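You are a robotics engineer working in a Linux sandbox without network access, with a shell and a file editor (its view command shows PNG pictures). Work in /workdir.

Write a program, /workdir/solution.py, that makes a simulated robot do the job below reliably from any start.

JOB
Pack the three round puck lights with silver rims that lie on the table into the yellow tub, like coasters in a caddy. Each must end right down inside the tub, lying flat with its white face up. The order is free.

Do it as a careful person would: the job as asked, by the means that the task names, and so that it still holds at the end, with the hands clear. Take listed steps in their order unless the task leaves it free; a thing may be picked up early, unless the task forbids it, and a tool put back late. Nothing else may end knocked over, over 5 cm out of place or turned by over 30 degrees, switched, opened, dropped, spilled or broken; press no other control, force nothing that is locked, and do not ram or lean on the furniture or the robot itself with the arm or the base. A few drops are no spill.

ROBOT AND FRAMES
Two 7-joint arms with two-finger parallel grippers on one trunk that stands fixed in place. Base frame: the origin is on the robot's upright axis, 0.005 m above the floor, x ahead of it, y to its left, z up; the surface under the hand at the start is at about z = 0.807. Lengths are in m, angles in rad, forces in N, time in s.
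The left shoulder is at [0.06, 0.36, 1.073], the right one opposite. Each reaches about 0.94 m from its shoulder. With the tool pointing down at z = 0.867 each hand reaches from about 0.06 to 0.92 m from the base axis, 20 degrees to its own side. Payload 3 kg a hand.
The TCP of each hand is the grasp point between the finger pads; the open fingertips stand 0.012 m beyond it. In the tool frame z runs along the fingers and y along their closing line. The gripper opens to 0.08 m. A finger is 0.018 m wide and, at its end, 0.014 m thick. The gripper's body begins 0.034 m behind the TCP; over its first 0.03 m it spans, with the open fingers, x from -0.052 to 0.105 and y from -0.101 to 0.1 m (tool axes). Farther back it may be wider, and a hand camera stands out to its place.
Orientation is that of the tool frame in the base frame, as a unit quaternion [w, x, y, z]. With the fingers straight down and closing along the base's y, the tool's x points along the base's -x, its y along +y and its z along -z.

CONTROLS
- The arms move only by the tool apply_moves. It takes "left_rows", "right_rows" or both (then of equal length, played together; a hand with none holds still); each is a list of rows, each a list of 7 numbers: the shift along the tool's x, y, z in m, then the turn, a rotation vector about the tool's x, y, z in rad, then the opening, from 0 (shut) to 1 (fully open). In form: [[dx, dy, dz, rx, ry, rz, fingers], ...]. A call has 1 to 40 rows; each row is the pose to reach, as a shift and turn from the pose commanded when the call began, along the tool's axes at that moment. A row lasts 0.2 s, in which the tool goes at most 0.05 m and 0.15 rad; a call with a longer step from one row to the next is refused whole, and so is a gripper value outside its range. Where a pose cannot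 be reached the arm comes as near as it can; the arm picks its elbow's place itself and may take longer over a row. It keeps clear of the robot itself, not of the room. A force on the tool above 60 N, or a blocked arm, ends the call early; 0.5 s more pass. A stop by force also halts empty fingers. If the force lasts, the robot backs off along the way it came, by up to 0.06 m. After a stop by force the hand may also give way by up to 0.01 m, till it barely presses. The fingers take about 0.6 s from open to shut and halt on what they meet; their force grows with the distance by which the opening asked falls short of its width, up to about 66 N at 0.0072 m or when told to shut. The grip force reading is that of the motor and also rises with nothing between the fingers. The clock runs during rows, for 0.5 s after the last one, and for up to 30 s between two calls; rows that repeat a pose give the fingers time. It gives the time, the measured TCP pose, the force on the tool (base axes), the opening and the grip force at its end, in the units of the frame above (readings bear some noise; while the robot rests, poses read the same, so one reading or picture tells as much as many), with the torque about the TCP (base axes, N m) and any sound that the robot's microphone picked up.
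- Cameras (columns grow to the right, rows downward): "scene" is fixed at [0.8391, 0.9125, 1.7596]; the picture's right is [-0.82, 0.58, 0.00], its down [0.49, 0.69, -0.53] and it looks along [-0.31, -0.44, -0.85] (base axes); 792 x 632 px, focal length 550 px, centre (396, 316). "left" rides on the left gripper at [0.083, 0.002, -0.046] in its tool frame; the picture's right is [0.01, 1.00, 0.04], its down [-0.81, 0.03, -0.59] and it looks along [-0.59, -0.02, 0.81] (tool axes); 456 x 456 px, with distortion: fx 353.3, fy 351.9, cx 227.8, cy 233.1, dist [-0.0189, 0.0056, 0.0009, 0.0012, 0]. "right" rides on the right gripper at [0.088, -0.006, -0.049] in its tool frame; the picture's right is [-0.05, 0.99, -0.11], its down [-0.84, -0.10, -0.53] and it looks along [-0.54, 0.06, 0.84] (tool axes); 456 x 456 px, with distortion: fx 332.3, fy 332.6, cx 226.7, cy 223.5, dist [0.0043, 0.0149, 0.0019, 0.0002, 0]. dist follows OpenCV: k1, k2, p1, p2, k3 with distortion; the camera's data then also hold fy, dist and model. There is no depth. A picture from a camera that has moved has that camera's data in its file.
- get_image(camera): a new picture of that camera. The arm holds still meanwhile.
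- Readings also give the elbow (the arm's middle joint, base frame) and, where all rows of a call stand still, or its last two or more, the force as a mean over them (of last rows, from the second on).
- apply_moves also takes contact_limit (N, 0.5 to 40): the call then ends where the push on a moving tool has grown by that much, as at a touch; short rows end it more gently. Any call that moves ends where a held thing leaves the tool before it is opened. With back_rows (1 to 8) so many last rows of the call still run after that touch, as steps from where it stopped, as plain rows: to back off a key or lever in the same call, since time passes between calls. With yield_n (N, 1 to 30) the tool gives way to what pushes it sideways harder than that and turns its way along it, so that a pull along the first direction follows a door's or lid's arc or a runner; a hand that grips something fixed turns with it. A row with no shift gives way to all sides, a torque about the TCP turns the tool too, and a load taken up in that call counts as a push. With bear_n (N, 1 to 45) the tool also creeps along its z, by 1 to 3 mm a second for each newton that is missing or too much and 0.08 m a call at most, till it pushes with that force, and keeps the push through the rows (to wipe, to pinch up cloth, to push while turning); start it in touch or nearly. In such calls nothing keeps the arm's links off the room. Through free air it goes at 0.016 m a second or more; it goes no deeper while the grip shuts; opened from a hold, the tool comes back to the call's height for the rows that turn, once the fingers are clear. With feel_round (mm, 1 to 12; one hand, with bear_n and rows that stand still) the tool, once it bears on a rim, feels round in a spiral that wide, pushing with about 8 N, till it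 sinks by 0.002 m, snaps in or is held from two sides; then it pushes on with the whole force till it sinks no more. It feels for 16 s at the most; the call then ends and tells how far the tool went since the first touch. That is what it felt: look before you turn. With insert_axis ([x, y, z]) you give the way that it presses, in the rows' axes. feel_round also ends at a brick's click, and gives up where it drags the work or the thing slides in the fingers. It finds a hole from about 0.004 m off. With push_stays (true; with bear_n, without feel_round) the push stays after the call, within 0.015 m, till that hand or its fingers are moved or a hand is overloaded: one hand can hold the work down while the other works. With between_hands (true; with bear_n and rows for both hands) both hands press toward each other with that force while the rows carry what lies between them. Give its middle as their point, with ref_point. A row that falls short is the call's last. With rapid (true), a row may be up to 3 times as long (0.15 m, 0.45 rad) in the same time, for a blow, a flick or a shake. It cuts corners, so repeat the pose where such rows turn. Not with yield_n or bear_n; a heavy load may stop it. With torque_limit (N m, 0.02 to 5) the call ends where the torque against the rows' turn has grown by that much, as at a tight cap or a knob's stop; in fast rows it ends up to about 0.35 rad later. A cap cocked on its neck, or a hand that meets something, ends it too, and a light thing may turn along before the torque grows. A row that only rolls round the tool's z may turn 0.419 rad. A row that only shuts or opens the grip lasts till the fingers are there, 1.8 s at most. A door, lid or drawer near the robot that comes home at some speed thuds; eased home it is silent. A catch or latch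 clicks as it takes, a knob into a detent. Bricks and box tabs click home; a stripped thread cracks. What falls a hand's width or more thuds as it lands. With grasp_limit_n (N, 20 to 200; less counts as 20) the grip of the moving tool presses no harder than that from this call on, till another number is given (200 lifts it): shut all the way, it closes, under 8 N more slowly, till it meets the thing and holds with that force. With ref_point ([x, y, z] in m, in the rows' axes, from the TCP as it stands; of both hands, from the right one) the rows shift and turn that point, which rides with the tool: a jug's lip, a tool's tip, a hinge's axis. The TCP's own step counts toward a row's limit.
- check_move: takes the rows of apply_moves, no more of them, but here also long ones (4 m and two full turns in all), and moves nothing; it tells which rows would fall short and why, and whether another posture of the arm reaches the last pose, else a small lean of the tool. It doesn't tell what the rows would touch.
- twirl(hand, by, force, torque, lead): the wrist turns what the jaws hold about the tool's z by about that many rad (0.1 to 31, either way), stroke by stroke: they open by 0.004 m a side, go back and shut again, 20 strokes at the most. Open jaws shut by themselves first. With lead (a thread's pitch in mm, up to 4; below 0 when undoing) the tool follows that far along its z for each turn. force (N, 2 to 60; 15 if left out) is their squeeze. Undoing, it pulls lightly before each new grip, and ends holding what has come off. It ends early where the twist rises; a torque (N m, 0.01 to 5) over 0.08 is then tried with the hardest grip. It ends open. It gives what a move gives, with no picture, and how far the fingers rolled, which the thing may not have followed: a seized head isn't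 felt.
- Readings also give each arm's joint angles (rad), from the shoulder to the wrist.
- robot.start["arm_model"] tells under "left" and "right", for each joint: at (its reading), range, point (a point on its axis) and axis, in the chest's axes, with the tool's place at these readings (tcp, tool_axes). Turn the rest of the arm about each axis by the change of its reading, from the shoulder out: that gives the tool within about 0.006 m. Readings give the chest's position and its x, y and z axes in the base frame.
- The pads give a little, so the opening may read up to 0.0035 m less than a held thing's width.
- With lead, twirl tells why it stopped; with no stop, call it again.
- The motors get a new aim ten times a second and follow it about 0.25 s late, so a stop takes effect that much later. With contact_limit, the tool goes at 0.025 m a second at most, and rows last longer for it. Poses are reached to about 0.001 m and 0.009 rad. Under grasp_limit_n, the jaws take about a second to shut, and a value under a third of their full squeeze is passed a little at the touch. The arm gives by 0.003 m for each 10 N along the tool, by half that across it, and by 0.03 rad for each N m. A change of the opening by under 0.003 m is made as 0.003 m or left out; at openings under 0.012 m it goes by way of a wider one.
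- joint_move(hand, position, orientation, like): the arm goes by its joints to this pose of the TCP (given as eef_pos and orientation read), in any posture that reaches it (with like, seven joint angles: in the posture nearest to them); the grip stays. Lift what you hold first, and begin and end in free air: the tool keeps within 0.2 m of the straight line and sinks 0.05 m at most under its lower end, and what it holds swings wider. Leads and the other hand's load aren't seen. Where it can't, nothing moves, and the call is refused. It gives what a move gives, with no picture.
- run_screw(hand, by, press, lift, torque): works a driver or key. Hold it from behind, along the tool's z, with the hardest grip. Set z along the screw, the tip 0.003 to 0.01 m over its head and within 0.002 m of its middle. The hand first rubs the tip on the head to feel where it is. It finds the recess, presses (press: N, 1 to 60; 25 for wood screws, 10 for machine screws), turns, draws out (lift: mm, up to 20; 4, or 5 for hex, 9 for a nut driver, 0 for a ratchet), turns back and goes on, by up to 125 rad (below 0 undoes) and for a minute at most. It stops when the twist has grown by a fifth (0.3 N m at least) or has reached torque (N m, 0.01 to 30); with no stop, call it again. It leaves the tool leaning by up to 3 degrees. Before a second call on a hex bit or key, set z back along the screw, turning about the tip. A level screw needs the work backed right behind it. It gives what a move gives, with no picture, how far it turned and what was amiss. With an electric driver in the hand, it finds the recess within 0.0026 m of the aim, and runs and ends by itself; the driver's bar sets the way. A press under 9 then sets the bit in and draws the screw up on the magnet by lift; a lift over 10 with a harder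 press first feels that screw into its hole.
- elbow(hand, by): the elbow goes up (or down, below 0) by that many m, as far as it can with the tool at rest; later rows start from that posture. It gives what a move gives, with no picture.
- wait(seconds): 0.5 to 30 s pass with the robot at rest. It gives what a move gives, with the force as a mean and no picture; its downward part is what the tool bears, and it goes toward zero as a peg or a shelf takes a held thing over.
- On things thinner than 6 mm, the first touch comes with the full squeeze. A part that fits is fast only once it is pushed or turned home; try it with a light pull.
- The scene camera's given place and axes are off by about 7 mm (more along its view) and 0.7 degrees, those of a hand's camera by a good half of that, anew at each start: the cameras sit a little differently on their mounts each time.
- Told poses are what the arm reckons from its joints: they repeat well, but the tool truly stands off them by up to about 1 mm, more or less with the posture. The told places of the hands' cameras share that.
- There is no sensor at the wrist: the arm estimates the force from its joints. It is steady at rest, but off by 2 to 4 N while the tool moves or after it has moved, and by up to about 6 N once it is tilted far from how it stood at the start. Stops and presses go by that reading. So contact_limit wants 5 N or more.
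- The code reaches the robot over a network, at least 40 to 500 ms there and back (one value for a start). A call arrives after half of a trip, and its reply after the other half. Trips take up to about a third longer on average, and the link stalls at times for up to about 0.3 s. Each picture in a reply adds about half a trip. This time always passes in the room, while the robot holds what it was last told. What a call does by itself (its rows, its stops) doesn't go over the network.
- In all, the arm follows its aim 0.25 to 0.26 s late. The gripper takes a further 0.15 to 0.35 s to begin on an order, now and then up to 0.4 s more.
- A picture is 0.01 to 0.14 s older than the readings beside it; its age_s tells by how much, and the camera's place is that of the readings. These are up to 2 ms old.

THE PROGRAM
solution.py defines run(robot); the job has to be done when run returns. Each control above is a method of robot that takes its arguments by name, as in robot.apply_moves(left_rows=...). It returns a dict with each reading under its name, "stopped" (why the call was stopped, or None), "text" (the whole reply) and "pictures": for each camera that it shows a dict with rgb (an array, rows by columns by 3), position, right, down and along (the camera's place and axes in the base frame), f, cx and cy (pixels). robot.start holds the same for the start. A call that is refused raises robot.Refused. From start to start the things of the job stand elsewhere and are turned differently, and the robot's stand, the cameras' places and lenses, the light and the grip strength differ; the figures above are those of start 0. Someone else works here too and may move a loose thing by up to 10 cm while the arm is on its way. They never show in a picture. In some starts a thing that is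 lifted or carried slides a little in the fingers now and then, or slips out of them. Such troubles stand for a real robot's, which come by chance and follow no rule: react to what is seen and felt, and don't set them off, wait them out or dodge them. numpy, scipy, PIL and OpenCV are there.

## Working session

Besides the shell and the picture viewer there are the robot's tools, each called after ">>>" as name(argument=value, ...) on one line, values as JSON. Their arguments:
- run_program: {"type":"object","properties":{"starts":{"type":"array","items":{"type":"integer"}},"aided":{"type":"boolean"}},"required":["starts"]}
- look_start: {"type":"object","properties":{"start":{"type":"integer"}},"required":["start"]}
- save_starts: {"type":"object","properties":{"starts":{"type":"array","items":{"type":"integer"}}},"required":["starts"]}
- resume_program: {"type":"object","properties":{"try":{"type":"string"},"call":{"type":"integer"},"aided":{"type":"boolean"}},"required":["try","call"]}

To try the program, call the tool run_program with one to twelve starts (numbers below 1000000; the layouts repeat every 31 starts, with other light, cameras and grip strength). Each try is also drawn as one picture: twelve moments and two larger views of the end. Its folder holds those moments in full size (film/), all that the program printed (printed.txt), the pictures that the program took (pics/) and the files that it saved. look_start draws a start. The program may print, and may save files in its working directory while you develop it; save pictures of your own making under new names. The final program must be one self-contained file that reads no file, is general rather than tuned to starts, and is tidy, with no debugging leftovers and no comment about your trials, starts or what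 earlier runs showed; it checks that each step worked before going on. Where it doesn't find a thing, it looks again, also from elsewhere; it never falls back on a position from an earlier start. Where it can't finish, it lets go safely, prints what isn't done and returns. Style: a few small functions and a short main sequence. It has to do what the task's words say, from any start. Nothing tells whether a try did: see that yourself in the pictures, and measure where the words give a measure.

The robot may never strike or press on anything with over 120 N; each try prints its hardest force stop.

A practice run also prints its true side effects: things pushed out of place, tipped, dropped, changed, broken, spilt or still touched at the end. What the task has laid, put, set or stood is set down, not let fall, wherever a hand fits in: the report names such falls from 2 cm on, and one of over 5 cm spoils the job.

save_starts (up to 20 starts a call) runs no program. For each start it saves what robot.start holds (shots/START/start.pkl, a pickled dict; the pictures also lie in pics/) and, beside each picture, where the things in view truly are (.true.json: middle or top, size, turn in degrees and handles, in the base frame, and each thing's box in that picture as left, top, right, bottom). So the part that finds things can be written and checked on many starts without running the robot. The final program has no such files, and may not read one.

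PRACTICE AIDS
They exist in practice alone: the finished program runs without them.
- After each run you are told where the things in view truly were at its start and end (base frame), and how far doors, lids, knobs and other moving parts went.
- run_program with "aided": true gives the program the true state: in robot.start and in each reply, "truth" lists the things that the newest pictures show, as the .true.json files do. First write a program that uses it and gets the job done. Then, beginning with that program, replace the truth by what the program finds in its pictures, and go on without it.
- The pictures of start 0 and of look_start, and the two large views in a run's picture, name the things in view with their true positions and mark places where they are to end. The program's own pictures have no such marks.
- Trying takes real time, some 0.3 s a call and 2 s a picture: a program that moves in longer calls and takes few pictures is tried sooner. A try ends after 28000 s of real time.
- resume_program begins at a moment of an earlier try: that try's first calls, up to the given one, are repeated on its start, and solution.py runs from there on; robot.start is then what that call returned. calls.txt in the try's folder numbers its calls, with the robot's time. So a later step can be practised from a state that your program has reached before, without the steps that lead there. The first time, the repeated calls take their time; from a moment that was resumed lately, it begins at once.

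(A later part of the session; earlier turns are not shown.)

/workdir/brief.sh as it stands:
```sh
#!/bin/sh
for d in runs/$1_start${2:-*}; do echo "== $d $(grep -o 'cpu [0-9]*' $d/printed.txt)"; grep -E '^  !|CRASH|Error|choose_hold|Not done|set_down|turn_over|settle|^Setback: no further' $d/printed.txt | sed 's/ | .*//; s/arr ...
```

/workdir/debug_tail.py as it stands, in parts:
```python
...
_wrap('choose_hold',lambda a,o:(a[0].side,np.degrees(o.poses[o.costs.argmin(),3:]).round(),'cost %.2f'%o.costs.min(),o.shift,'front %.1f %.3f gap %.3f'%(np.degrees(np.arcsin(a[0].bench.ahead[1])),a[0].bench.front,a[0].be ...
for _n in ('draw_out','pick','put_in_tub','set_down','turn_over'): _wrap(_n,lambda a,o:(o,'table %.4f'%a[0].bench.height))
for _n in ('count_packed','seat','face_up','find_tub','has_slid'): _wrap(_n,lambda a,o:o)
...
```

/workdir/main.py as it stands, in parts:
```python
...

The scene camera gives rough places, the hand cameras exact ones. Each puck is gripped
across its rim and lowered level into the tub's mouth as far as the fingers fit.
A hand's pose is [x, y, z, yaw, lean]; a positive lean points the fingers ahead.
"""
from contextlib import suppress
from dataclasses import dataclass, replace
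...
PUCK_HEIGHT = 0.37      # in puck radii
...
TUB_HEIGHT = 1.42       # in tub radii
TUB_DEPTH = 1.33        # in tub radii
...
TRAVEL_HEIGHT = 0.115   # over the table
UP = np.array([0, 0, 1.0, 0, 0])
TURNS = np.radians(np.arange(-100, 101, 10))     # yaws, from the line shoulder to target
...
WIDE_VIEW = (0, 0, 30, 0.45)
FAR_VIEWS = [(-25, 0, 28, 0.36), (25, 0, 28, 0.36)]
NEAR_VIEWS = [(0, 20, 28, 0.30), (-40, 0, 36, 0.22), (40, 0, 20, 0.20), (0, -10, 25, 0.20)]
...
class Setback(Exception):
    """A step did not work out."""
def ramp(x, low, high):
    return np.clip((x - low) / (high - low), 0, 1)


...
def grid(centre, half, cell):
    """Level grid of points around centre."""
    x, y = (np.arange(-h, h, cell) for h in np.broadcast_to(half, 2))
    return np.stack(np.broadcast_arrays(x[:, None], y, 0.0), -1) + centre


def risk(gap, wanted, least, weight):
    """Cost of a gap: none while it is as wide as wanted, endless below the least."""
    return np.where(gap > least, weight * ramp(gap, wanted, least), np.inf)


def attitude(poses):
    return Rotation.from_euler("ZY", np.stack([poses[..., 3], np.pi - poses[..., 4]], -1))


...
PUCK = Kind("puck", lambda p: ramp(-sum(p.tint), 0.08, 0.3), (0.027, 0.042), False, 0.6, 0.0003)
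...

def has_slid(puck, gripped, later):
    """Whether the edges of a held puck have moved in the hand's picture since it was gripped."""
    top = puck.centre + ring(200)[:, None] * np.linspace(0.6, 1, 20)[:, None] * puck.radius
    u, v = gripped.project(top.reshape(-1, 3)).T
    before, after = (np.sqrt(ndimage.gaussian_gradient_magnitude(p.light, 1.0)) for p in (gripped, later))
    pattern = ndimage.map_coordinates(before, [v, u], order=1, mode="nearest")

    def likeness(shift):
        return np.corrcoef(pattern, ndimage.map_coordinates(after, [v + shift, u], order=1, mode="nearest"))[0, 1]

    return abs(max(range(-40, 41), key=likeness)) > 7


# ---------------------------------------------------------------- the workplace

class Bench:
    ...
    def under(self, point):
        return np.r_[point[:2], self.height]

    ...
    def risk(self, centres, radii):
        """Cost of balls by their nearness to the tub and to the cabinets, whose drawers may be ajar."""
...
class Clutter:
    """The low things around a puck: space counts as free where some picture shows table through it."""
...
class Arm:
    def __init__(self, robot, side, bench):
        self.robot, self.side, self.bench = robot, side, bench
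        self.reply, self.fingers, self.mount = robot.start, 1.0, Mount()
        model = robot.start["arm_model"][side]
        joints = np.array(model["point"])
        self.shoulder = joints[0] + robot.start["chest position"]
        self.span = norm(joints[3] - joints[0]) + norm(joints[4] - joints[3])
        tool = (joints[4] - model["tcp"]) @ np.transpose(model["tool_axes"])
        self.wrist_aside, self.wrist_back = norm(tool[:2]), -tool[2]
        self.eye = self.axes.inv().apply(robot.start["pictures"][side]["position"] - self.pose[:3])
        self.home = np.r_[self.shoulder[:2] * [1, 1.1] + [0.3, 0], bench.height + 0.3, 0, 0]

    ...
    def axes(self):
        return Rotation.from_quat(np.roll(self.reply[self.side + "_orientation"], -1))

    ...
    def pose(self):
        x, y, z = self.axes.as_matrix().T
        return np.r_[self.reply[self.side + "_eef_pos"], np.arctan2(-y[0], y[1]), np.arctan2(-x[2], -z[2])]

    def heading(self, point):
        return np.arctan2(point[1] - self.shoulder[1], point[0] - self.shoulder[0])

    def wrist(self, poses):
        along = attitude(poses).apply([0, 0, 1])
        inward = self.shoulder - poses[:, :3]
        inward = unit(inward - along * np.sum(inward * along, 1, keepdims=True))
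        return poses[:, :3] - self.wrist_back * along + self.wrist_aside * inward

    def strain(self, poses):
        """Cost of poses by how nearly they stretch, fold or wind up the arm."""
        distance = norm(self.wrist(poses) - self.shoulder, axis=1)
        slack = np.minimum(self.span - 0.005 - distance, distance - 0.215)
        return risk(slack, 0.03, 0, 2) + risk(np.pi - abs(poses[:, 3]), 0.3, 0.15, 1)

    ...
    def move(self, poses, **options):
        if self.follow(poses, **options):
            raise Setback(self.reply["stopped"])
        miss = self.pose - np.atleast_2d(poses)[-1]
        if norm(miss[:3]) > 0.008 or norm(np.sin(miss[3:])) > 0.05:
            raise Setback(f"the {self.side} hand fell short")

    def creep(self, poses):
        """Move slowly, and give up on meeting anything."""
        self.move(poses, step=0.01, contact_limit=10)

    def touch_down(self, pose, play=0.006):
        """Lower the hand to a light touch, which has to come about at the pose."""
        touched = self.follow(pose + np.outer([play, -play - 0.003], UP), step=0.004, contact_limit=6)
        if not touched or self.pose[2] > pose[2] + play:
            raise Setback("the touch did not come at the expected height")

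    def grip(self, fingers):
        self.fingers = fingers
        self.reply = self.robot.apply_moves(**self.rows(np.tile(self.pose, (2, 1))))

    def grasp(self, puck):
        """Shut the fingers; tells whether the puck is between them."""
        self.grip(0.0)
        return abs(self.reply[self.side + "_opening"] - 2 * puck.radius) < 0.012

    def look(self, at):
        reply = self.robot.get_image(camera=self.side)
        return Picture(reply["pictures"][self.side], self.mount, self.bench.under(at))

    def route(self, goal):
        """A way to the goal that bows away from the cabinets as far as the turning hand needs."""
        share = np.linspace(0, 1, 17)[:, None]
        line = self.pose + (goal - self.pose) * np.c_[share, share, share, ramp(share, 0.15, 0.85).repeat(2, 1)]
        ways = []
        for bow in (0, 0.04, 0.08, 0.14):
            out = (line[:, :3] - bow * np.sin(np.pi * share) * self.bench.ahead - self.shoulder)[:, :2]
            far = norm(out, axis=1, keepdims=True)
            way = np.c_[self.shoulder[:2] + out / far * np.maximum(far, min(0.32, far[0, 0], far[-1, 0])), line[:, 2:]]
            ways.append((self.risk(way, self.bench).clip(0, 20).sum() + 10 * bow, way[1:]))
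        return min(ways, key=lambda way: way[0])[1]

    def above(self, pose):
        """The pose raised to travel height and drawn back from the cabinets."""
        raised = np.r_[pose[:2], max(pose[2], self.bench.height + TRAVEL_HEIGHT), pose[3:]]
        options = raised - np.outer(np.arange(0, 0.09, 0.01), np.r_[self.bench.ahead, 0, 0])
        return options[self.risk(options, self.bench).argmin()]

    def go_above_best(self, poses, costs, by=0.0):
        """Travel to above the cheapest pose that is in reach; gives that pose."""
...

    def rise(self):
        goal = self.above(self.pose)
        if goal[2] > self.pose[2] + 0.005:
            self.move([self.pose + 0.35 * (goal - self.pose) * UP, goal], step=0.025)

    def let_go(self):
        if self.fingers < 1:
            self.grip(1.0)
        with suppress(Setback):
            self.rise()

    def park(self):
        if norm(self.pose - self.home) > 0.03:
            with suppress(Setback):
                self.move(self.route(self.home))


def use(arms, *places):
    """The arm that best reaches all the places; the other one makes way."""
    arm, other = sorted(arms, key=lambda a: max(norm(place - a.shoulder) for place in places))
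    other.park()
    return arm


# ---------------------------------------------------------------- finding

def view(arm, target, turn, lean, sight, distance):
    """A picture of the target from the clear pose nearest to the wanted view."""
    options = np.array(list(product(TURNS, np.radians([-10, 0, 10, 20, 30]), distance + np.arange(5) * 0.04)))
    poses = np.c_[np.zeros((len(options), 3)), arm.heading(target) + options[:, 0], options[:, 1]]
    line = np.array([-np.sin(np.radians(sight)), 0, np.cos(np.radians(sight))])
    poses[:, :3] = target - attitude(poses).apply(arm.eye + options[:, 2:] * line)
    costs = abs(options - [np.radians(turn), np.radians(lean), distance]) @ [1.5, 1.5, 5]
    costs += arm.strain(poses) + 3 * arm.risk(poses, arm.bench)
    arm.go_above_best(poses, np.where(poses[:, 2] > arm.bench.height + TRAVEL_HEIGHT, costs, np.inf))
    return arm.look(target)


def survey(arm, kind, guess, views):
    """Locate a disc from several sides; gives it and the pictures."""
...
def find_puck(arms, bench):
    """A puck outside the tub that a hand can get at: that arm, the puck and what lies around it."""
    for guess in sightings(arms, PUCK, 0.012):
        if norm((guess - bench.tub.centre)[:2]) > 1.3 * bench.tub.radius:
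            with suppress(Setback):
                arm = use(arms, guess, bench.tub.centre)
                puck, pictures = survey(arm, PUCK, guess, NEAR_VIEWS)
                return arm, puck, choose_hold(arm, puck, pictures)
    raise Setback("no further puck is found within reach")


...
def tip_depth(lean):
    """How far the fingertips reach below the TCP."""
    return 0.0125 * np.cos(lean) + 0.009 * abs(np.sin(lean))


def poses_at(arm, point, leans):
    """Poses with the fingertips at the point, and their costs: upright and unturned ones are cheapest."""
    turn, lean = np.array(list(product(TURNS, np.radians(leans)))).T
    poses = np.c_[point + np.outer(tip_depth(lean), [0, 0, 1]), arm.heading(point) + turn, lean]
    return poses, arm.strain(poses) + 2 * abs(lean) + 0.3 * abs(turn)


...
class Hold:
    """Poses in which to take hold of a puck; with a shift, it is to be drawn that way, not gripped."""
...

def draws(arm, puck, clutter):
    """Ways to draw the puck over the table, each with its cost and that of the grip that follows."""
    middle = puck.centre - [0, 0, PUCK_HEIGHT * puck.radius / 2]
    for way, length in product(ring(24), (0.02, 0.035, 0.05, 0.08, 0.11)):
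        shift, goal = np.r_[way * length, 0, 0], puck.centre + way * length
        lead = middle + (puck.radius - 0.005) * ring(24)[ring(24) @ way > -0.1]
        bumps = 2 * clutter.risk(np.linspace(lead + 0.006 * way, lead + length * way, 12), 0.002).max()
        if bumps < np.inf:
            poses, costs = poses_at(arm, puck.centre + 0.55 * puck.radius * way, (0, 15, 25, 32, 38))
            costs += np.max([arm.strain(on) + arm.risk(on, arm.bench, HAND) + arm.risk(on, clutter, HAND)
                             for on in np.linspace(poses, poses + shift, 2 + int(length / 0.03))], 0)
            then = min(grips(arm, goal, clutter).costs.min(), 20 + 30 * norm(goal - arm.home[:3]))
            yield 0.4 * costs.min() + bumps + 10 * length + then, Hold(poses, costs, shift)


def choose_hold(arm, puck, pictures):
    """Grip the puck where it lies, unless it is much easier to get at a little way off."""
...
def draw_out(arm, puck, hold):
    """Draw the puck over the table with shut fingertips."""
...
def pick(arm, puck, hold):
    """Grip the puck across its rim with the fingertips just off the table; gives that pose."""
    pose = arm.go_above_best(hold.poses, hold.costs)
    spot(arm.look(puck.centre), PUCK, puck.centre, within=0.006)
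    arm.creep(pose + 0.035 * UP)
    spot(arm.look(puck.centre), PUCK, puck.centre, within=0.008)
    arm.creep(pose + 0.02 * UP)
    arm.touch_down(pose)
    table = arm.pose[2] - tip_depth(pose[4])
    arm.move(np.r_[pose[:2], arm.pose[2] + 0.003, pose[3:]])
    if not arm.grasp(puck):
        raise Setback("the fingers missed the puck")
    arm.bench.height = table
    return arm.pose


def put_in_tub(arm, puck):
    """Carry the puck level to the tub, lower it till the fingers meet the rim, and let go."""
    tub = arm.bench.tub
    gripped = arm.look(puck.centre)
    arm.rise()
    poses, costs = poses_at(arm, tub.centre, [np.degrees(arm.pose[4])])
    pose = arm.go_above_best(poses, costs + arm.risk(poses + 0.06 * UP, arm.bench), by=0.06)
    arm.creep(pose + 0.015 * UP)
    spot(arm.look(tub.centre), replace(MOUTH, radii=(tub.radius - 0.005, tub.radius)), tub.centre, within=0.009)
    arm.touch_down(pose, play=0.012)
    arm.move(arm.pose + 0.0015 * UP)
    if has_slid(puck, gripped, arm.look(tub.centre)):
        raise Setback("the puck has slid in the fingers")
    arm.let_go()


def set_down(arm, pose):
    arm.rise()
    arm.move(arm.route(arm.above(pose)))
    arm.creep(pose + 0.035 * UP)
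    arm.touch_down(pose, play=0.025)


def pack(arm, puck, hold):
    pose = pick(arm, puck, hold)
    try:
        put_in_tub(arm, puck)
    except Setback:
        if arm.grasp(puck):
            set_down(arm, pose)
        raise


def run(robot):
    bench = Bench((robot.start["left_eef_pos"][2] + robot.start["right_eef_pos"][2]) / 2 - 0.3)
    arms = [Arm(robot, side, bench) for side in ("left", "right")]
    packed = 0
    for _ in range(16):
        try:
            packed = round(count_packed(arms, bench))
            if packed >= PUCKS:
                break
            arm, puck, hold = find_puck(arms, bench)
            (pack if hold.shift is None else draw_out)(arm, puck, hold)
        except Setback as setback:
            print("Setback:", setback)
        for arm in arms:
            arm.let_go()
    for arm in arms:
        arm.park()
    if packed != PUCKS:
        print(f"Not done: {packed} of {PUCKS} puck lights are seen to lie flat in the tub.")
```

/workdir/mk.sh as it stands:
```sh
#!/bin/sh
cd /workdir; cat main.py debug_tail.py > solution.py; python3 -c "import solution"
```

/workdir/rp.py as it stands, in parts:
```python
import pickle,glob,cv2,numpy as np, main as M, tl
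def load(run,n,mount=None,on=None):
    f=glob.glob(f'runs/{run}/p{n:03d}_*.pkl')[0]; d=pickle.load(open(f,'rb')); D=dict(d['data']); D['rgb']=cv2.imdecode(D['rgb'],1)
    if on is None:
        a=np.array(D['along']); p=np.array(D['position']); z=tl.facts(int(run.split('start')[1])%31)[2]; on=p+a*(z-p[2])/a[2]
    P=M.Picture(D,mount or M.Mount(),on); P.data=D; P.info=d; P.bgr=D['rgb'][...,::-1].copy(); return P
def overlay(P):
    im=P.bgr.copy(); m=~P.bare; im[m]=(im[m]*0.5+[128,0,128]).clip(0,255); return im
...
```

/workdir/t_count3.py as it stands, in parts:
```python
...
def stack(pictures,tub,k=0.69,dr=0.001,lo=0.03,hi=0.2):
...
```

```bash
cd /workdir && (python3 t_slid.py 015; python3 t_slid.py 016) | awk -F'|' '{print $1,$2,$NF}' | grep -vE "shift -?[0-2] " | sed 's/\[.*, \([0-9]*\)\]/\1/'
python3 - <<'EOF'
s=open('main.py').read()
def rep(a,b):
    global s
    assert s.count(a)==1,(s.count(a),a)
    s=s.replace(a,b)
rep("self.shoulder[:2] * [1, 1.1] + [0.3, 0]","self.shoulder[:2] * [1, 1.3] + [0.24, 0]")
rep("step=0.004, contact_limit=6","step=0.002, contact_limit=6")
rep("return options[self.risk(options, self.bench).argmin()]","return options[np.argmin(self.risk(options, self.bench) + self.strain(options).clip(0, 4))]")
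rep('''    def wrist(self, poses):''','''    def effort(self, places):
        """How far places lie off the middle of the arm's reach."""
        return abs(norm((places - self.shoulder)[..., :2], axis=-1) - 0.55)

    def wrist(self, poses):''')
a=s.index('def use('); b=s.index('# ---------------------------------------------------------------- finding')
s=s[:a]+'''def use(arms, place, then=None):
    """The arm that best reaches the place and, if possible, the next one; the other arm makes way."""
    def effort(arm):
        later = 0 if then is None else min(arm.effort(then), EASY_REACH)
        return max(arm.effort(place), later) + 0.05 * arm.effort(place)

    arm, other = sorted(arms, key=effort)
    other.park()
    return arm


'''+s[b:]
rep('''UP = np''','''EASY_REACH = 0.23       # an upright hand works this far off the middle of its reach
UP = np''')
a=s.index('def set_down('); b=s.index('def run(')
s=s[:a]+'''def set_down(arm, pose):
    arm.creep(pose + 0.02 * UP)
    arm.touch_down(pose, play=0.015)
    arm.let_go()


@contextmanager
def carrying(arm, puck, hold):
    """Pick the puck up, and put it back if what follows goes wrong."""
    pose = pick(arm, puck, hold)
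    try:
        yield pose
    except Setback:
        with suppress(Setback):
            if arm.grasp(puck):
                arm.rise()
                arm.move(arm.route(arm.above(pose)))
        if arm.grasp(puck):
            set_down(arm, pose)
        raise


def pass_on(arm, puck, hold, packer):
    """Move the puck to a free place where the packing arm can grip it upright."""
    middle = arm.bench.under((puck.centre + arm.bench.tub.centre) / 2)
    clutter = Clutter(arm.bench, [view(arm, middle, *wanted) for wanted in FAR_VIEWS + [WIDE_VIEW]], puck)
    places = grid(middle, 0.25, 0.015).reshape(-1, 3)
    costs = 3 * clutter.risk(places, puck.radius + 0.01) + risk(EASY_REACH - packer.effort(places), 0.08, 0.015, 3)
    costs += 2 * norm(places - puck.centre, axis=1)
    with carrying(arm, puck, hold) as pose:
        poses = np.array([[*place[:2], pose[2], arm.heading(place), pose[4]] for place in places])
        upright = np.array([[*place[:2], pose[2], packer.heading(place), 0] for place in places])
        for hand, options in ((arm, poses), (packer, upright)):
            costs += hand.strain(options) + hand.risk(options, arm.bench) + hand.risk(options, clutter)
        arm.rise()
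        set_down(arm, arm.go_above_best(poses, costs))


def advance(arms, bench):
    """Bring one puck a step on: out of a tight place, over to the arm at the tub, or into the tub."""
    arm, puck, hold = find_puck(arms, bench)
    packer = min(arms, key=lambda a: (max(a.effort(bench.tub.centre), EASY_REACH), a is not arm))
    if hold.shift is not None:
        draw_out(arm, puck, hold)
    elif packer is not arm or hold.poses[hold.costs.argmin(), 4] > 0.2:
        pass_on(arm, puck, hold, packer)
    else:
        with carrying(arm, puck, hold):
            put_in_tub(arm, puck)


'''+s[b:]
rep('''            arm, puck, hold = find_puck(arms, bench)
            (pack if hold.shift is None else draw_out)(arm, puck, hold)
''','''            advance(arms, bench)
''')
rep("from contextlib import suppress","from contextlib import contextmanager, suppress")
rep('''    arm.move(arm.pose + 0.0015 * UP)
''','')
open('main.py','w').write(s)
t=open('debug_tail.py').read()
t=t.replace("'set_down','turn_over')","'set_down','turn_over','pass_on')")
open('debug_tail.py','w').write(t)
EOF
sed -i 's/s\/choose_hold\/hold\/;/s\/choose_hold\/hold\/; s\/, .front.*gap\/ gap\/;/' brief.sh; ./mk.sh
```

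```text
015_start1   284   shift -5 corr 0.63 other 0.17 dz -0.0027 tilt 4
015_start23   177   shift -14 corr 0.56 other 0.56 dz -0.0036 tilt 0
015_start23   214   shift -14 corr 0.53 other 0.53 dz -0.0035 tilt 0
015_start26   287   shift -4 corr 0.42 other 0.18 dz -0.0008 tilt 0
015_start7   142   shift -3 corr 0.33 other 0.30 dz 0.0008 tilt 0
016_start11   270   shift -11 corr 0.88 other 0.88 dz -0.0021 tilt 1
016_start11   362   shift -17 corr 0.83 other 0.83 dz -0.0025 tilt 1
016_start11   408   shift -26 corr 0.69 other 0.69 dz -0.0060 tilt 3
016_start11   454   shift 13 corr 0.62 other 0.62 dz -0.0049 tilt 1
016_start24   105   shift -22 corr 0.54 other 0.54 dz -0.0063 tilt 0
016_start25   179   shift 16 corr 0.56 other 0.56 dz 0.0006 tilt 0
```

>>> run_program(starts=[5,16,19,17,21], aided=true)

```text
start 5: the program ran to its end; ended at 429 s after 344 calls; force stops 0; side effects: puck was dropped, not set down; puck was dropped, not set down; puck light was let fall 5 cm into its place; puck light was let fall 4 cm into its place; puck light was let fall 7 cm into its place; picture: runs/017_start5/film.png
truly, at the start (base frame, m): puck light middle [0.39, 0.24, 0.937], turned 37.0 degrees; spare pot top [0.571, 0.155, 0.935], turned -144.0 degrees; puck light middle [0.346, 0.713, 0.937], turned 90.0 degrees; puck light middle [0.413, 0.587, 0.937], turned -96.0 degrees; yellow tub middle [0.571, 0.155, 0.967], turned -144.0 degrees; foam packing block middle [0.595, -0.095, 0.952]; cabinet knob middle [0.649, 0.61, 0.946], turned -42.0 degrees; puck lights drawer middle [0.873, 0.18, 1.214], slid to 0.0 (shut 0.0, open 0.153); bar pull middle [0.677, 0.246, 0.936], turned -101.0 degrees; label printer power button middle [0.789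, -0.103, 1.019], slid to -0.0 (shut 0.0, open 0.002); switches drawer middle [0.873, 0.18, 1.13], slid to 0.0 (shut 0.0, open 0.153); cabinet knob middle [0.734, 0.524, 0.946], turned -110.0 degrees; bar pull middle [0.729, 0.223, 0.95], turned -92.0 degrees; cabinet knob middle [0.737, 0.588, 0.946], turned -105.0 degrees
truly, at the end (base frame, m): puck light middle [0.574, 0.16, 0.955], turned 26.0 degrees; spare pot top [0.571, 0.156, 0.935], turned -144.0 degrees; puck light middle [0.571, 0.154, 0.968], turned 21.0 degrees; puck light middle [0.57, 0.156, 0.941], turned -150.0 degrees
truly, parts that move: puck lights drawer slides from 0 (shut) to 153 (open) mm: 0 at the start, 0 to 0 on the way, 0 at the end; label printer power button slides from 0 (shut) to 2 (open) mm: -0 at the start, -0 to -0 on the way, -0 at the end; switches drawer slides from 0 (shut) to 153 (open) mm: 0 at the start, 0 to 0 on the way, 0 at the end; long pulls drawer slides from 0 (shut) to 153 (open) mm: 0 at the start, 0 to 0 on the way, 0 at the end; blue parts cabinet ninth drawer slides from 0 (shut) to 153 (open) mm: 0 at the start, 0 to 0 on the way, 0 at the end; driver bits drawer slides from 0 (shut) to 153 (open) mm: 28.8 at the start, 28.8 to 28.8 on the way, 28.8 at the end; blue parts cabinet twelfth drawer slides from 0 (shut) to 153 (open) mm: 0 at the start, 0 to 0 on the way, 0 at the end; black sticks drawer slides from 0 (shut) to 153 (open) mm: -0 at the start, -0 to -0 on the way, -0 at the end

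start 16: the program ran to its end; ended at 190 s after 157 calls; force stops 0; side effects: puck was dropped, not set down; puck was dropped, not set down; puck light was let fall 5 cm into its place; puck light was let fall 7 cm into its place; puck light was let fall 3 cm into its place; picture: runs/017_start16/film.png
truly, at the start (base frame, m): puck light middle [0.476, -0.024, 0.935], turned 55.0 degrees; spare pot top [0.444, 0.331, 0.933], turned -127.0 degrees; puck light middle [0.664, 0.45, 0.935], turned -171.0 degrees; puck light middle [0.584, 0.701, 0.935], turned -2.0 degrees; yellow tub middle [0.444, 0.331, 0.966], turned -127.0 degrees; bar pull middle [0.479, 0.166, 0.947], turned -132.0 degrees; cabinet knob middle [0.49, 0.48, 0.943], turned -136.0 degrees; cabinet knob middle [0.515, 0.402, 0.943], turned -106.0 degrees; bar pull middle [0.616, 0.123, 0.934], turned -104.0 degrees; foam packing block middle [0.577, -0.04, 0.95]; cabinet knob middle [0.582, 0.436, 0.943], turned -89.0 degrees; cabinet knob middle [0.514, 0.581, 0.943], turned -73.0 degrees; cabinet knob middle [0.592, 0.521, 0.943], turned -102.0 degrees; label printer power button middle [0.769, -0.051, 1.016], slid to -0.0 (shut 0.0, open 0.002); puck lights drawer middle [0.828, 0.227, 1.208], slid to 0.0273 (shut 0.0, open 0.151); blue parts cabinet ninth drawer middle [0.856, 0.226, 1.042], slid to 0.0 (shut 0.0, open 0.151)
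truly, at the end (base frame, m): puck light middle [0.451, 0.329, 0.953], turned 75.0 degrees; spare pot top [0.445, 0.331, 0.933], turned -127.0 degrees; puck light middle [0.446, 0.33, 0.967], turned -39.0 degrees; yellow tub middle [0.445, 0.331, 0.965], turned -127.0 degrees; cabinet knob middle [0.49, 0.48, 0.943], turned -136.0 degrees; cabinet knob middle [0.515, 0.402, 0.943], turned -106.0 degrees; cabinet knob middle [0.514, 0.581, 0.943], turned -73.0 degrees; cabinet knob middle [0.582, 0.436, 0.943], turned -89.0 degrees; cabinet knob middle [0.592, 0.521, 0.943], turned -102.0 degrees; bar pull middle [0.479, 0.166, 0.947], turned -132.0 degrees
truly, parts that move: label printer power button slides from 0 (shut) to 2 (open) mm: -0 at the start, -0 to -0 on the way, -0 at the end; puck lights drawer slides from 0 (shut) to 151 (open) mm: 27.3 at the start, 27.3 to 27.3 on the way, 27.3 at the end; blue parts cabinet ninth drawer slides from 0 (shut) to 151 (open) mm: 0 at the start, 0 to 0 on the way, 0 at the end; corner blocks drawer slides from 0 (shut) to 151 (open) mm: -0 at the start, -0 to -0 on the way, -0 at the end; long pulls drawer slides from 0 (shut) to 151 (open) mm: 0 at the start, 0 to 0 on the way, 0 at the end; driver bits drawer slides from 0 (shut) to 151 (open) mm: 0 at the start, 0 to 0 on the way, 0 at the end; blue parts cabinet twelfth drawer slides from 0 (shut) to 151 (open) mm: 0 at the start, 0 to 0 on the way, 0 at the end; black sticks drawer slides from 0 (shut) to 151 (open) mm: -0 at the start, -0 to -0 on the way, -0 at the end

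start 19: the program ran to its end; ended at 203 s after 157 calls; force stops 0; side effects: none; picture: runs/017_start19/film.png
truly, at the start (base frame, m): puck light middle [0.349, 0.016, 0.956], turned 101.0 degrees; spare pot top [0.41, 0.409, 0.954], turned 14.0 degrees; puck light middle [0.279, 0.66, 0.956], turned -111.0 degrees; puck light middle [0.492, 0.863, 0.956], turned -114.0 degrees; foam packing block middle [0.553, -0.013, 0.971]; label printer power button middle [0.75, -0.015, 1.039], slid to -0.0 (shut 0.0, open 0.002); bar pull middle [0.55, 0.212, 0.969], turned -102.0 degrees; bar pull middle [0.439, 0.225, 0.969], turned -98.0 degrees; yellow tub middle [0.41, 0.409, 0.987], turned 14.0 degrees; puck lights drawer middle [0.797, 0.273, 1.236], slid to 0.0291 (shut 0.0, open 0.155); cabinet knob middle [0.448, 0.641, 0.964], turned -33.0 degrees; label printer middle [0.843, 0.024, 1.019], turned -89.0 degrees; switches drawer middle [0.826, 0.273, 1.151], slid to 0.0 (shut 0.0, open 0.155); cabinet knob middle [0.525, 0.548, 0.964], turned -81.0 degrees; cabinet knob middle [0.566, 0.532, 0.964], turned -71.0 degrees; blue parts cabinet ninth drawer middle [0.826, 0.273, 1.066], slid to 0.0 (shut 0.0, open 0.155)
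truly, at the end (base frame, m): puck light middle [0.408, 0.416, 0.974], turned 159.0 degrees; spare pot top [0.409, 0.409, 0.954], turned 14.0 degrees; puck light middle [0.411, 0.408, 0.988], turned -157.0 degrees; yellow tub middle [0.409, 0.409, 0.987], turned 14.0 degrees; cabinet knob middle [0.448, 0.641, 0.964], turned -33.0 degrees; cabinet knob middle [0.525, 0.548, 0.964], turned -81.0 degrees; cabinet knob middle [0.566, 0.532, 0.964], turned -71.0 degrees; bar pull middle [0.439, 0.225, 0.969], turned -98.0 degrees; cabinet knob middle [0.492, 0.705, 0.964], turned -47.0 degrees; cabinet knob middle [0.548, 0.65, 0.964], turned -95.0 degrees
truly, parts that move: label printer power button slides from 0 (shut) to 2 (open) mm: -0 at the start, -0 to -0 on the way, -0 at the end; puck lights drawer slides from 0 (shut) to 155 (open) mm: 29.1 at the start, 29.1 to 29.1 on the way, 29.1 at the end; switches drawer slides from 0 (shut) to 155 (open) mm: 0 at the start, 0 to 0 on the way, 0 at the end; blue parts cabinet ninth drawer slides from 0 (shut) to 155 (open) mm: 0 at the start, 0 to 0 on the way, 0 at the end; long pulls drawer slides from 0 (shut) to 155 (open) mm: 0 at the start, 0 to 0 on the way, 0 at the end; driver bits drawer slides from 0 (shut) to 155 (open) mm: 0 at the start, 0 to 0 on the way, 0 at the end; blue parts cabinet twelfth drawer slides from 0 (shut) to 155 (open) mm: 28 at the start, 28 to 28 on the way, 28 at the end; black sticks drawer slides from 0 (shut) to 155 (open) mm: 0 at the start, 0 to 0 on the way, 0 at the end

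start 17: the program ran to its end; ended at 404 s after 339 calls; force stops 0; side effects: none; picture: runs/017_start17/film.png
truly, at the start (base frame, m): puck light middle [0.744, -0.083, 0.924], turned 178.0 degrees; spare pot top [0.583, 0.135, 0.922], turned 90.0 degrees; puck light middle [0.781, 0.162, 0.924], turned -133.0 degrees; puck light middle [0.916, 0.365, 0.924], turned 71.0 degrees; yellow tub middle [0.583, 0.135, 0.953], turned 90.0 degrees; bar pull middle [0.718, -0.192, 0.936], turned -177.0 degrees; bar pull middle [0.677, -0.304, 0.923], turned -165.0 degrees
truly, at the end (base frame, m): puck light middle [0.584, 0.132, 0.954], turned -132.0 degrees; spare pot top [0.584, 0.135, 0.922], turned 90.0 degrees; foam packing block middle [0.421, -0.422, 0.939]; label printer power button middle [0.562, -0.549, 1.004], slid to -0.0 (shut 0.0, open 0.002); label printer middle [0.655, -0.58, 0.985], turned -130.0 degrees
truly, parts that move: corner blocks drawer slides from 0 (shut) to 149 (open) mm: 25.1 at the start, 25.1 to 25.1 on the way, 25.1 at the end; sixteenth concealed hinge arm turns from 0 (shut) to 95 (open) degrees: -0 at the start, -0 to -0 on the way, -0 at the end; twelfth concealed hinge arm turns from 0 (shut) to 95 (open) degrees: -0 at the start, -0 to -0 on the way, -0 at the end; eighth concealed hinge arm turns from 0 (shut) to 95 (open) degrees: -0 at the start, -0 to -0 on the way, -0 at the end; fifteenth concealed hinge arm turns from 0 (shut) to 95 (open) degrees: -0 at the start, -0 to -0 on the way, -0 at the end; eleventh concealed hinge arm turns from 0 (shut) to 95 (open) degrees: -0 at the start, -0 to -0 on the way, -0 at the end; seventh concealed hinge arm turns from 0 (shut) to 95 (open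) degrees: -0 at the start, -0 to -0 on the way, -0 at the end; fourteenth concealed hinge arm turns from 0 (shut) to 95 (open) degrees: -0 at the start, -0 to -0 on the way, -0 at the end

start 21: the program ran to its end; ended at 278 s after 206 calls; force stops 0; side effects: none; picture: runs/017_start21/film.png
truly, at the start (base frame, m): puck light middle [0.408, -0.174, 0.828], turned 111.0 degrees; puck light middle [0.685, 0.031, 0.828], turned 84.0 degrees; puck light middle [0.857, 0.142, 0.828], turned -50.0 degrees; bar pull middle [0.568, -0.244, 0.839], turned -144.0 degrees; bar pull middle [0.604, -0.332, 0.827], turned -137.0 degrees; foam packing block middle [0.436, -0.458, 0.841]; yellow tub middle [0.725, -0.206, 0.854], turned -7.0 degrees; cabinet knob middle [0.734, -0.116, 0.834], turned 178.0 degrees; switches drawer middle [0.764, -0.475, 0.998], slid to 0.0254 (shut 0.0, open 0.135); cabinet knob middle [0.775, -0.069, 0.834], turned 172.0 degrees; cabinet knob middle [0.856, -0.011, 0.834], turned -164.0 degrees; cabinet knob middle [0.827, -0.074, 0.834], turned -125.0 degrees; cabinet knob middle [0.909, -0.007, 0.834], turned -139.0 degrees; blue parts cabinet ninth drawer middle [0.78, -0.495, 0.924], slid to 0.0 (shut 0.0, open 0.135)
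truly, at the end (base frame, m): puck light middle [0.729, -0.205, 0.855], turned 96.0 degrees; puck light middle [0.734, -0.207, 0.843], turned -55.0 degrees; foam packing block middle [0.436, -0.458, 0.841]; label printer power button middle [0.539, -0.596, 0.901], slid to -0.0 (shut 0.0, open 0.002); label printer middle [0.616, -0.639, 0.884], turned -142.0 degrees; bar pull middle [0.604, -0.332, 0.827], turned -137.0 degrees; bar pull middle [0.568, -0.244, 0.839], turned -144.0 degrees
truly, parts that move: switches drawer slides from 0 (shut) to 135 (open) mm: 25.4 at the start, 25.4 to 25.4 on the way, 25.4 at the end; blue parts cabinet ninth drawer slides from 0 (shut) to 135 (open) mm: 0 at the start, 0 to 0 on the way, 0 at the end; long pulls drawer slides from 0 (shut) to 135 (open) mm: 26.3 at the start, 26.3 to 26.3 on the way, 26.3 at the end; corner blocks drawer slides from 0 (shut) to 135 (open) mm: -0 at the start, -0 to -0 on the way, -0 at the end; driver bits drawer slides from 0 (shut) to 135 (open) mm: 27 at the start, 27 to 27 on the way, 27 at the end; blue parts cabinet twelfth drawer slides from 0 (shut) to 135 (open) mm: 26.1 at the start, 26.1 to 26.1 on the way, 26.1 at the end; black sticks drawer slides from 0 (shut) to 135 (open) mm: -0 at the start, -0 to -0 on the way, -0 at the end; short pulls drawer slides from 0 (shut) to 135 (open) mm: 0 at the start, 0 to 0 on the way, 0 at the end
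```

```bash
cd /workdir && cp main.py main_v3.py && ./brief.sh 017 5 | grep -v "> hold" | head -14; ./brief.sh 017 17 | grep -v "> hold" | head; cat > exp_tilt.py <<'EOF'

_tilts=[55,40,25]
def put_in_tub(arm, puck):
    tub = arm.bench.tub
    arm.rise()
    poses, costs = poses_at(arm, tub.centre, [np.degrees(arm.pose[4])])
    lean=-np.radians(_tilts[0])
    tipped=poses.copy(); tipped[:,4]=lean; tipped[:,2]=tub.centre[2]+tip_depth(lean); tipped[:,:2]-=attitude(tipped).apply([0,0,0.008])[:,:2]
    costs=arm.strain(poses)+arm.strain(tipped)+arm.risk(tipped+0.06*UP,arm.bench)+arm.risk(poses + 0.06 * UP, arm.bench)+abs(abs(poses[:,3]-arm.heading(tub.centre))-1.7)
    pose = arm.go_above_best(poses, costs, by=0.06)
    tip=tipped[np.argmin(abs(poses[:,3]-pose[3]))]
    arm.move(tip+0.045*UP)
    arm.creep(tip + 0.015 * UP)
    arm.touch_down(tip, play=0.012)
    arm.look(tub.centre)
    arm.grip(1.0); _tilts.pop(0)
    arm.look(tub.centre)
    arm.move(tip+0.05*UP)
    arm.move(pose+0.06*UP)
EOF
cat main.py exp_tilt.py debug_tail.py > solution.py
```

```text
== runs/017_start5 cpu 12
 ! put_in_tub #53-61 the puck has slid in the fingers
 ! put_in_tub #140-148 the puck has slid in the fingers
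 ! put_in_tub #185-193 the puck has slid in the fingers
 > set_down #197-201 None, table 0.9308
 ! put_in_tub #276-284 the puck has slid in the fingers
 > set_down #288-292 None, table 0.9306
== runs/017_start17 cpu 15
 ! pass_on #50-71 5 left hand: the held thing left the tool
 ! pass_on #95-116 4 left hand: the held thing left the tool
 > set_down #161-165 None, table 0.9175
 ! put_in_tub #197-199 5 left hand: the held thing left the tool
```

>>> run_program(starts=[16], aided=true)

```text
start 16: the program ran to its end; ended at 198 s after 160 calls; force stops 0; side effects: puck was dropped, not set down; puck was dropped, not set down; puck light was let fall 6 cm into its place; puck light was let fall 4 cm into its place; puck light was let fall 7 cm into its place; picture: runs/018_start16/film.png
truly, at the start (base frame, m): puck light middle [0.476, -0.024, 0.935], turned 55.0 degrees; spare pot top [0.444, 0.331, 0.933], turned -127.0 degrees; puck light middle [0.664, 0.45, 0.935], turned -171.0 degrees; puck light middle [0.584, 0.701, 0.935], turned -2.0 degrees; yellow tub middle [0.444, 0.331, 0.966], turned -127.0 degrees; bar pull middle [0.479, 0.166, 0.947], turned -132.0 degrees; cabinet knob middle [0.49, 0.48, 0.943], turned -136.0 degrees; cabinet knob middle [0.515, 0.402, 0.943], turned -106.0 degrees; bar pull middle [0.616, 0.123, 0.934], turned -104.0 degrees; foam packing block middle [0.577, -0.04, 0.95]; cabinet knob middle [0.582, 0.436, 0.943], turned -89.0 degrees; cabinet knob middle [0.514, 0.581, 0.943], turned -73.0 degrees; cabinet knob middle [0.592, 0.521, 0.943], turned -102.0 degrees; label printer power button middle [0.769, -0.051, 1.016], slid to -0.0 (shut 0.0, open 0.002); puck lights drawer middle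 [0.828, 0.227, 1.208], slid to 0.0273 (shut 0.0, open 0.151); blue parts cabinet ninth drawer middle [0.856, 0.226, 1.042], slid to 0.0 (shut 0.0, open 0.151)
truly, at the end (base frame, m): puck light middle [0.441, 0.337, 0.953], turned -38.0 degrees; spare pot top [0.446, 0.332, 0.933], turned -127.0 degrees; puck light middle [0.453, 0.333, 0.967], turned 75.0 degrees; puck light middle [0.445, 0.332, 0.94], turned -127.0 degrees; yellow tub middle [0.446, 0.332, 0.965], turned -127.0 degrees; cabinet knob middle [0.49, 0.48, 0.943], turned -136.0 degrees; cabinet knob middle [0.515, 0.402, 0.943], turned -106.0 degrees; cabinet knob middle [0.514, 0.581, 0.943], turned -73.0 degrees; cabinet knob middle [0.582, 0.436, 0.943], turned -89.0 degrees; cabinet knob middle [0.592, 0.521, 0.943], turned -102.0 degrees; bar pull middle [0.479, 0.166, 0.947], turned -132.0 degrees
truly, parts that move: label printer power button slides from 0 (shut) to 2 (open) mm: -0 at the start, -0 to -0 on the way, -0 at the end; puck lights drawer slides from 0 (shut) to 151 (open) mm: 27.3 at the start, 27.3 to 27.3 on the way, 27.3 at the end; blue parts cabinet ninth drawer slides from 0 (shut) to 151 (open) mm: 0 at the start, 0 to 0 on the way, 0 at the end; corner blocks drawer slides from 0 (shut) to 151 (open) mm: -0 at the start, -0 to -0 on the way, -0 at the end; long pulls drawer slides from 0 (shut) to 151 (open) mm: 0 at the start, 0 to 0 on the way, 0 at the end; driver bits drawer slides from 0 (shut) to 151 (open) mm: 0 at the start, 0 to 0 on the way, 0 at the end; blue parts cabinet twelfth drawer slides from 0 (shut) to 151 (open) mm: 0 at the start, 0 to 0 on the way, 0 at the end; black sticks drawer slides from 0 (shut) to 151 (open) mm: -0 at the start, -0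 to -0 on the way, -0 at the end
```

```bash
cd /workdir && python3 - <<'EOF'
s=open('main.py').read()
def rep(a,b,n=1):
    global s
    assert s.count(a)==n,(s.count(a),a)
    s=s.replace(a,b)
rep('''The scene camera gives rough places, the hand cameras exact ones. Each puck is gripped
across its rim and lowered level into the tub's mouth as far as the fingers fit.
A hand's pose is [x, y, z, yaw, lean]; a positive lean points the fingers ahead.''','''The scene camera gives rough places, the hand cameras exact ones. Fingers that hold a puck
across its rim do not fit into the tub. So each puck is stood on its edge, pinched by its
faces, lowered onto the tub's floor or the stack, and laid over there.
A hand's pose is [x, y, z, yaw, lean, roll]; lean points the fingers ahead, roll to the left.''')
rep("UP = np.array([0, 0, 1.0, 0, 0])","""TIP_GAP = 0.003         # between fingertips and table in a grip across the rim
PINCH = 0.008           # how far below a standing puck's top the TCP pinches it
STAND_LEAN = np.radians(26)
LAY_ROLL = np.radians(27)
UP = np.array([0, 0, 1.0, 0, 0, 0])
FINGERS_DOWN = Rotation.from_euler("Y", np.pi)""")
rep('''Rotation.from_euler("ZY", np.stack([poses[..., 3], np.pi - poses[..., 4]], -1))''','''Rotation.from_euler("ZYX", poses[..., 3:] * [1, -1, 1]) * FINGERS_DOWN


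def make_poses(places, yaw=0.0, lean=0.0, roll=0.0):
    return np.stack(np.broadcast_arrays(*np.moveaxis(places, -1, 0), yaw, lean, roll), -1)


def drawn_back(poses, distance):
    """The poses moved back along the fingers."""
    return poses - make_poses(attitude(poses).apply([0, 0, distance]))''')
rep("bench.height + 0.3, 0, 0]","bench.height + 0.3, 0, 0, 0]")
rep('''        x, y, z = self.axes.as_matrix().T
        return np.r_[self.reply[self.side + "_eef_pos"], np.arctan2(-y[0], y[1]), np.arctan2(-x[2], -z[2])]''','''        return np.r_[self.reply[self.side + "_eef_pos"], (self.axes * FINGERS_DOWN).as_euler("ZYX") * [1, -1, 1]]''')
rep("ramp(share, 0.15, 0.85).repeat(2, 1)","ramp(share, 0.15, 0.85).repeat(3, 1)")
rep("np.r_[self.bench.ahead, 0, 0]","make_poses(self.bench.ahead)")
rep("np.c_[np.zeros((len(options), 3)), arm.heading(target) + options[:, 0], options[:, 1]]","make_poses(target, arm.heading(target) + options[:, 0], options[:, 1])")
rep("poses[:, :3] = target - attitude","poses[:, :3] -= attitude")
rep("np.c_[point + np.outer(tip_depth(lean), [0, 0, 1]), arm.heading(point) + turn, lean]","make_poses(point, arm.heading(point) + turn, lean) + np.outer(tip_depth(lean), UP)")
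rep("np.r_[way * length, 0, 0]","make_poses(way * length)")
rep("return np.arctan2(point[1] - self.shoulder[1], point[0] - self.shoulder[0])","return np.arctan2(point[..., 1] - self.shoulder[1], point[..., 0] - self.shoulder[0])")
rep('''    def grasp(self, puck):
        """Shut the fingers; tells whether the puck is between them."""
        self.grip(0.0)
        return abs(self.reply[self.side + "_opening"] - 2 * puck.radius) < 0.012''','''    def grasp(self, width):
        """Shut the fingers; tells whether a thing of that width is between them."""
        self.grip(0.0)
        return abs(self.reply[self.side + "_opening"] + 0.002 - width) < 0.003 + 0.1 * width''')
rep("arm.grasp(puck)","arm.grasp(2 * puck.radius)",3)
rep("arm.pose[2] + 0.003, pose[3:]","arm.pose[2] + TIP_GAP, pose[3:]")
rep('''    def rise(self):
        goal = self.above(self.pose)''','''    def rise(self, by=0.0):
        goal = self.above(self.pose + by * UP)''')
a=s.index('def put_in_tub('); b=s.index('def set_down(')
s=s[:a]+s[b:]
a=s.index('def has_slid('); b=s.index('# ---------------------------------------------------------------- the workplace')
s=s[:a]+s[b:]
rep('''def draws(''','''def upended(poses, puck, angle):
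    """Where gripping poses go as the puck turns up by the angle with its low edge at the table."""
    height = tip_depth(STAND_LEAN) + TIP_GAP
    ahead = (height - PUCK_HEIGHT * puck.radius / 2) * np.sin(angle)
    up = height * (np.cos(angle) - 1) + puck.radius * np.sin(angle)
    return poses + make_poses(Rotation.from_euler("Z", poses[..., 3:4]).apply([ahead, 0, up]), lean=-angle)


def stands(arm, place, puck, clutter):
    """The grips from which there is room to turn a puck at that place up on its edge."""
    turns = TURNS[abs(TURNS) > 0.8]
    poses = make_poses(arm.bench.under(place), arm.heading(place) + turns, STAND_LEAN) + tip_depth(STAND_LEAN) * UP
    sweep = np.vstack([upended(poses, puck, angle) for angle in np.radians([0, 30, 60, 90])])
    costs = arm.strain(sweep) + arm.risk(sweep, arm.bench) + arm.risk(sweep, clutter)
    return Hold(poses, costs.reshape(4, -1).max(0) + 1.5 * abs(abs(turns) - 1.7))


def draws(''')
a=s.index('def pass_on('); b=s.index('def run(')
s=s[:a]+'''def pass_on(arm, puck, hold, packer):
    """Move the puck to a free place where the packing arm can stand it up."""
    middle = arm.bench.under((puck.centre + arm.bench.tub.centre) / 2)
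    clutter = Clutter(arm.bench, [view(arm, middle, *wanted) for wanted in FAR_VIEWS + [WIDE_VIEW]], puck)
    places = grid(middle, 0.3, 0.015).reshape(-1, 3)
    costs = 3 * clutter.risk(places, puck.radius + 0.01) + risk(EASY_REACH - packer.effort(places), 0.08, 0.015, 3)
    places, costs = places[costs < np.inf], costs[costs < np.inf]
    costs += [2 * stands(packer, place, puck, clutter).costs.min() + norm(place - puck.centre) for place in places]
    if not np.isfinite(costs).any():
        raise Setback("there is no free place to stand a puck up")
    with carrying(arm, puck, hold) as pose:
        poses = make_poses(places, arm.heading(places), pose[4]) + (pose[2] - middle[2]) * UP
        costs += arm.strain(poses) + arm.risk(poses, arm.bench) + arm.risk(poses, clutter)
        arm.rise()
        set_down(arm, arm.go_above_best(poses, costs))


def stand_up(arm, puck, hold):
    """Turn the puck up on its edge and let go; gives the yaw in which its top then faces."""
    pose = pick(arm, puck, hold)
    sweep = np.array([upended(pose, puck, angle) for angle in np.radians(np.arange(0, 91, 10))])
    arm.move(sweep + 0.012 * UP, step=0.01)
    arm.touch_down(sweep[-1], play=0.01)
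    arm.grip(1.0)
    arm.move(arm.pose + 0.09 * UP, step=0.01)
    return pose[3]


def pinch(arm, puck, facing):
    """Take the standing puck by its faces; gives the side (1 left, -1 right) that faces that way."""
    side = np.sign(facing - arm.heading(puck.centre))
    pose = make_poses(arm.bench.under(puck.centre), facing - side * np.pi / 2) + (2 * puck.radius - PINCH) * UP
    arm.move(arm.route(pose + 0.06 * UP))
    arm.look(puck.centre)
    arm.creep(pose)
    if not arm.grasp(PUCK_HEIGHT * puck.radius):
        raise Setback("the puck does not stand where it was put")
    return side


def lay_in(arm, puck, side, packed):
    """Lower the pinched puck aslant till its low edge rests in the tub, and draw the fingers away."""
    tub, thickness = arm.bench.tub, PUCK_HEIGHT * puck.radius
    floor = (TUB_HEIGHT - TUB_DEPTH) * tub.radius + packed * thickness
    height = floor + puck.radius * np.cos(LAY_ROLL) + thickness / 2 * np.sin(LAY_ROLL)
    middles = make_poses(arm.bench.under(tub.centre), arm.heading(tub.centre) + TURNS, 0, side * LAY_ROLL)
    poses = drawn_back(middles + height * UP, puck.radius - PINCH)
    clear = TUB_HEIGHT * tub.radius + 0.025
    arm.rise(clear)
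    costs = arm.strain(poses) + arm.risk(poses + 0.08 * UP, arm.bench) + 0.3 * abs(TURNS)
    pose = arm.go_above_best(poses, costs, by=clear - floor)
    arm.look(tub.centre)
    arm.creep(pose + 0.025 * UP)
    arm.touch_down(pose, play=0.018)
    across = side * 0.3 * puck.radius * np.array([-np.sin(pose[3]), np.cos(pose[3]), 0])
    arm.move(arm.pose + 0.001 * UP + make_poses(np.outer([0, 1], across)), step=0.003)
    arm.look(tub.centre)
    arm.grip((thickness + 0.006) / 0.08)
    arm.move(drawn_back(arm.pose, 0.04), step=0.005)
    arm.look(tub.centre)
    arm.rise()


def advance(arms, bench, packed):
    """Bring one puck a step on: out of a tight place, to a free place, or into the tub."""
    arm, puck, pictures = find_puck(arms, bench)
    packer = min(arms, key=lambda a: (max(a.effort(bench.tub.centre), EASY_REACH), a is not arm))
    hold = stands(arm, puck.centre, puck, Clutter(bench, pictures, puck))
    if arm is packer and hold.costs.min() < 3.5:
        lay_in(arm, puck, pinch(arm, puck, stand_up(arm, puck, hold)), packed)
    elif (hold := choose_hold(arm, puck, pictures)).shift is None:
        pass_on(arm, puck, hold, packer)
    else:
        draw_out(arm, puck, hold)


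'''+s[b:]
rep("advance(arms, bench)\n","advance(arms, bench, packed)\n")
rep('''                puck, pictures = survey(arm, PUCK, guess, NEAR_VIEWS)
                return arm, puck, choose_hold(arm, puck, pictures)''','''                return arm, *survey(arm, PUCK, guess, NEAR_VIEWS)''')
rep("for _ in range(16):","for _ in range(7):")
open('main.py','w').write(s)
t=open('debug_tail.py').read()
t=t.replace("'turn_over','pass_on')","'pass_on','stand_up','pinch','lay_in')")
open('debug_tail.py','w').write(t)
EOF
./mk.sh; python3 -c "import scipy,sys;print(scipy.__version__,sys.version)"
```

```text
1.16.1 3.13.15 (main, Aug  5 2026, 12:25:43) [GCC 15.3.0]
```

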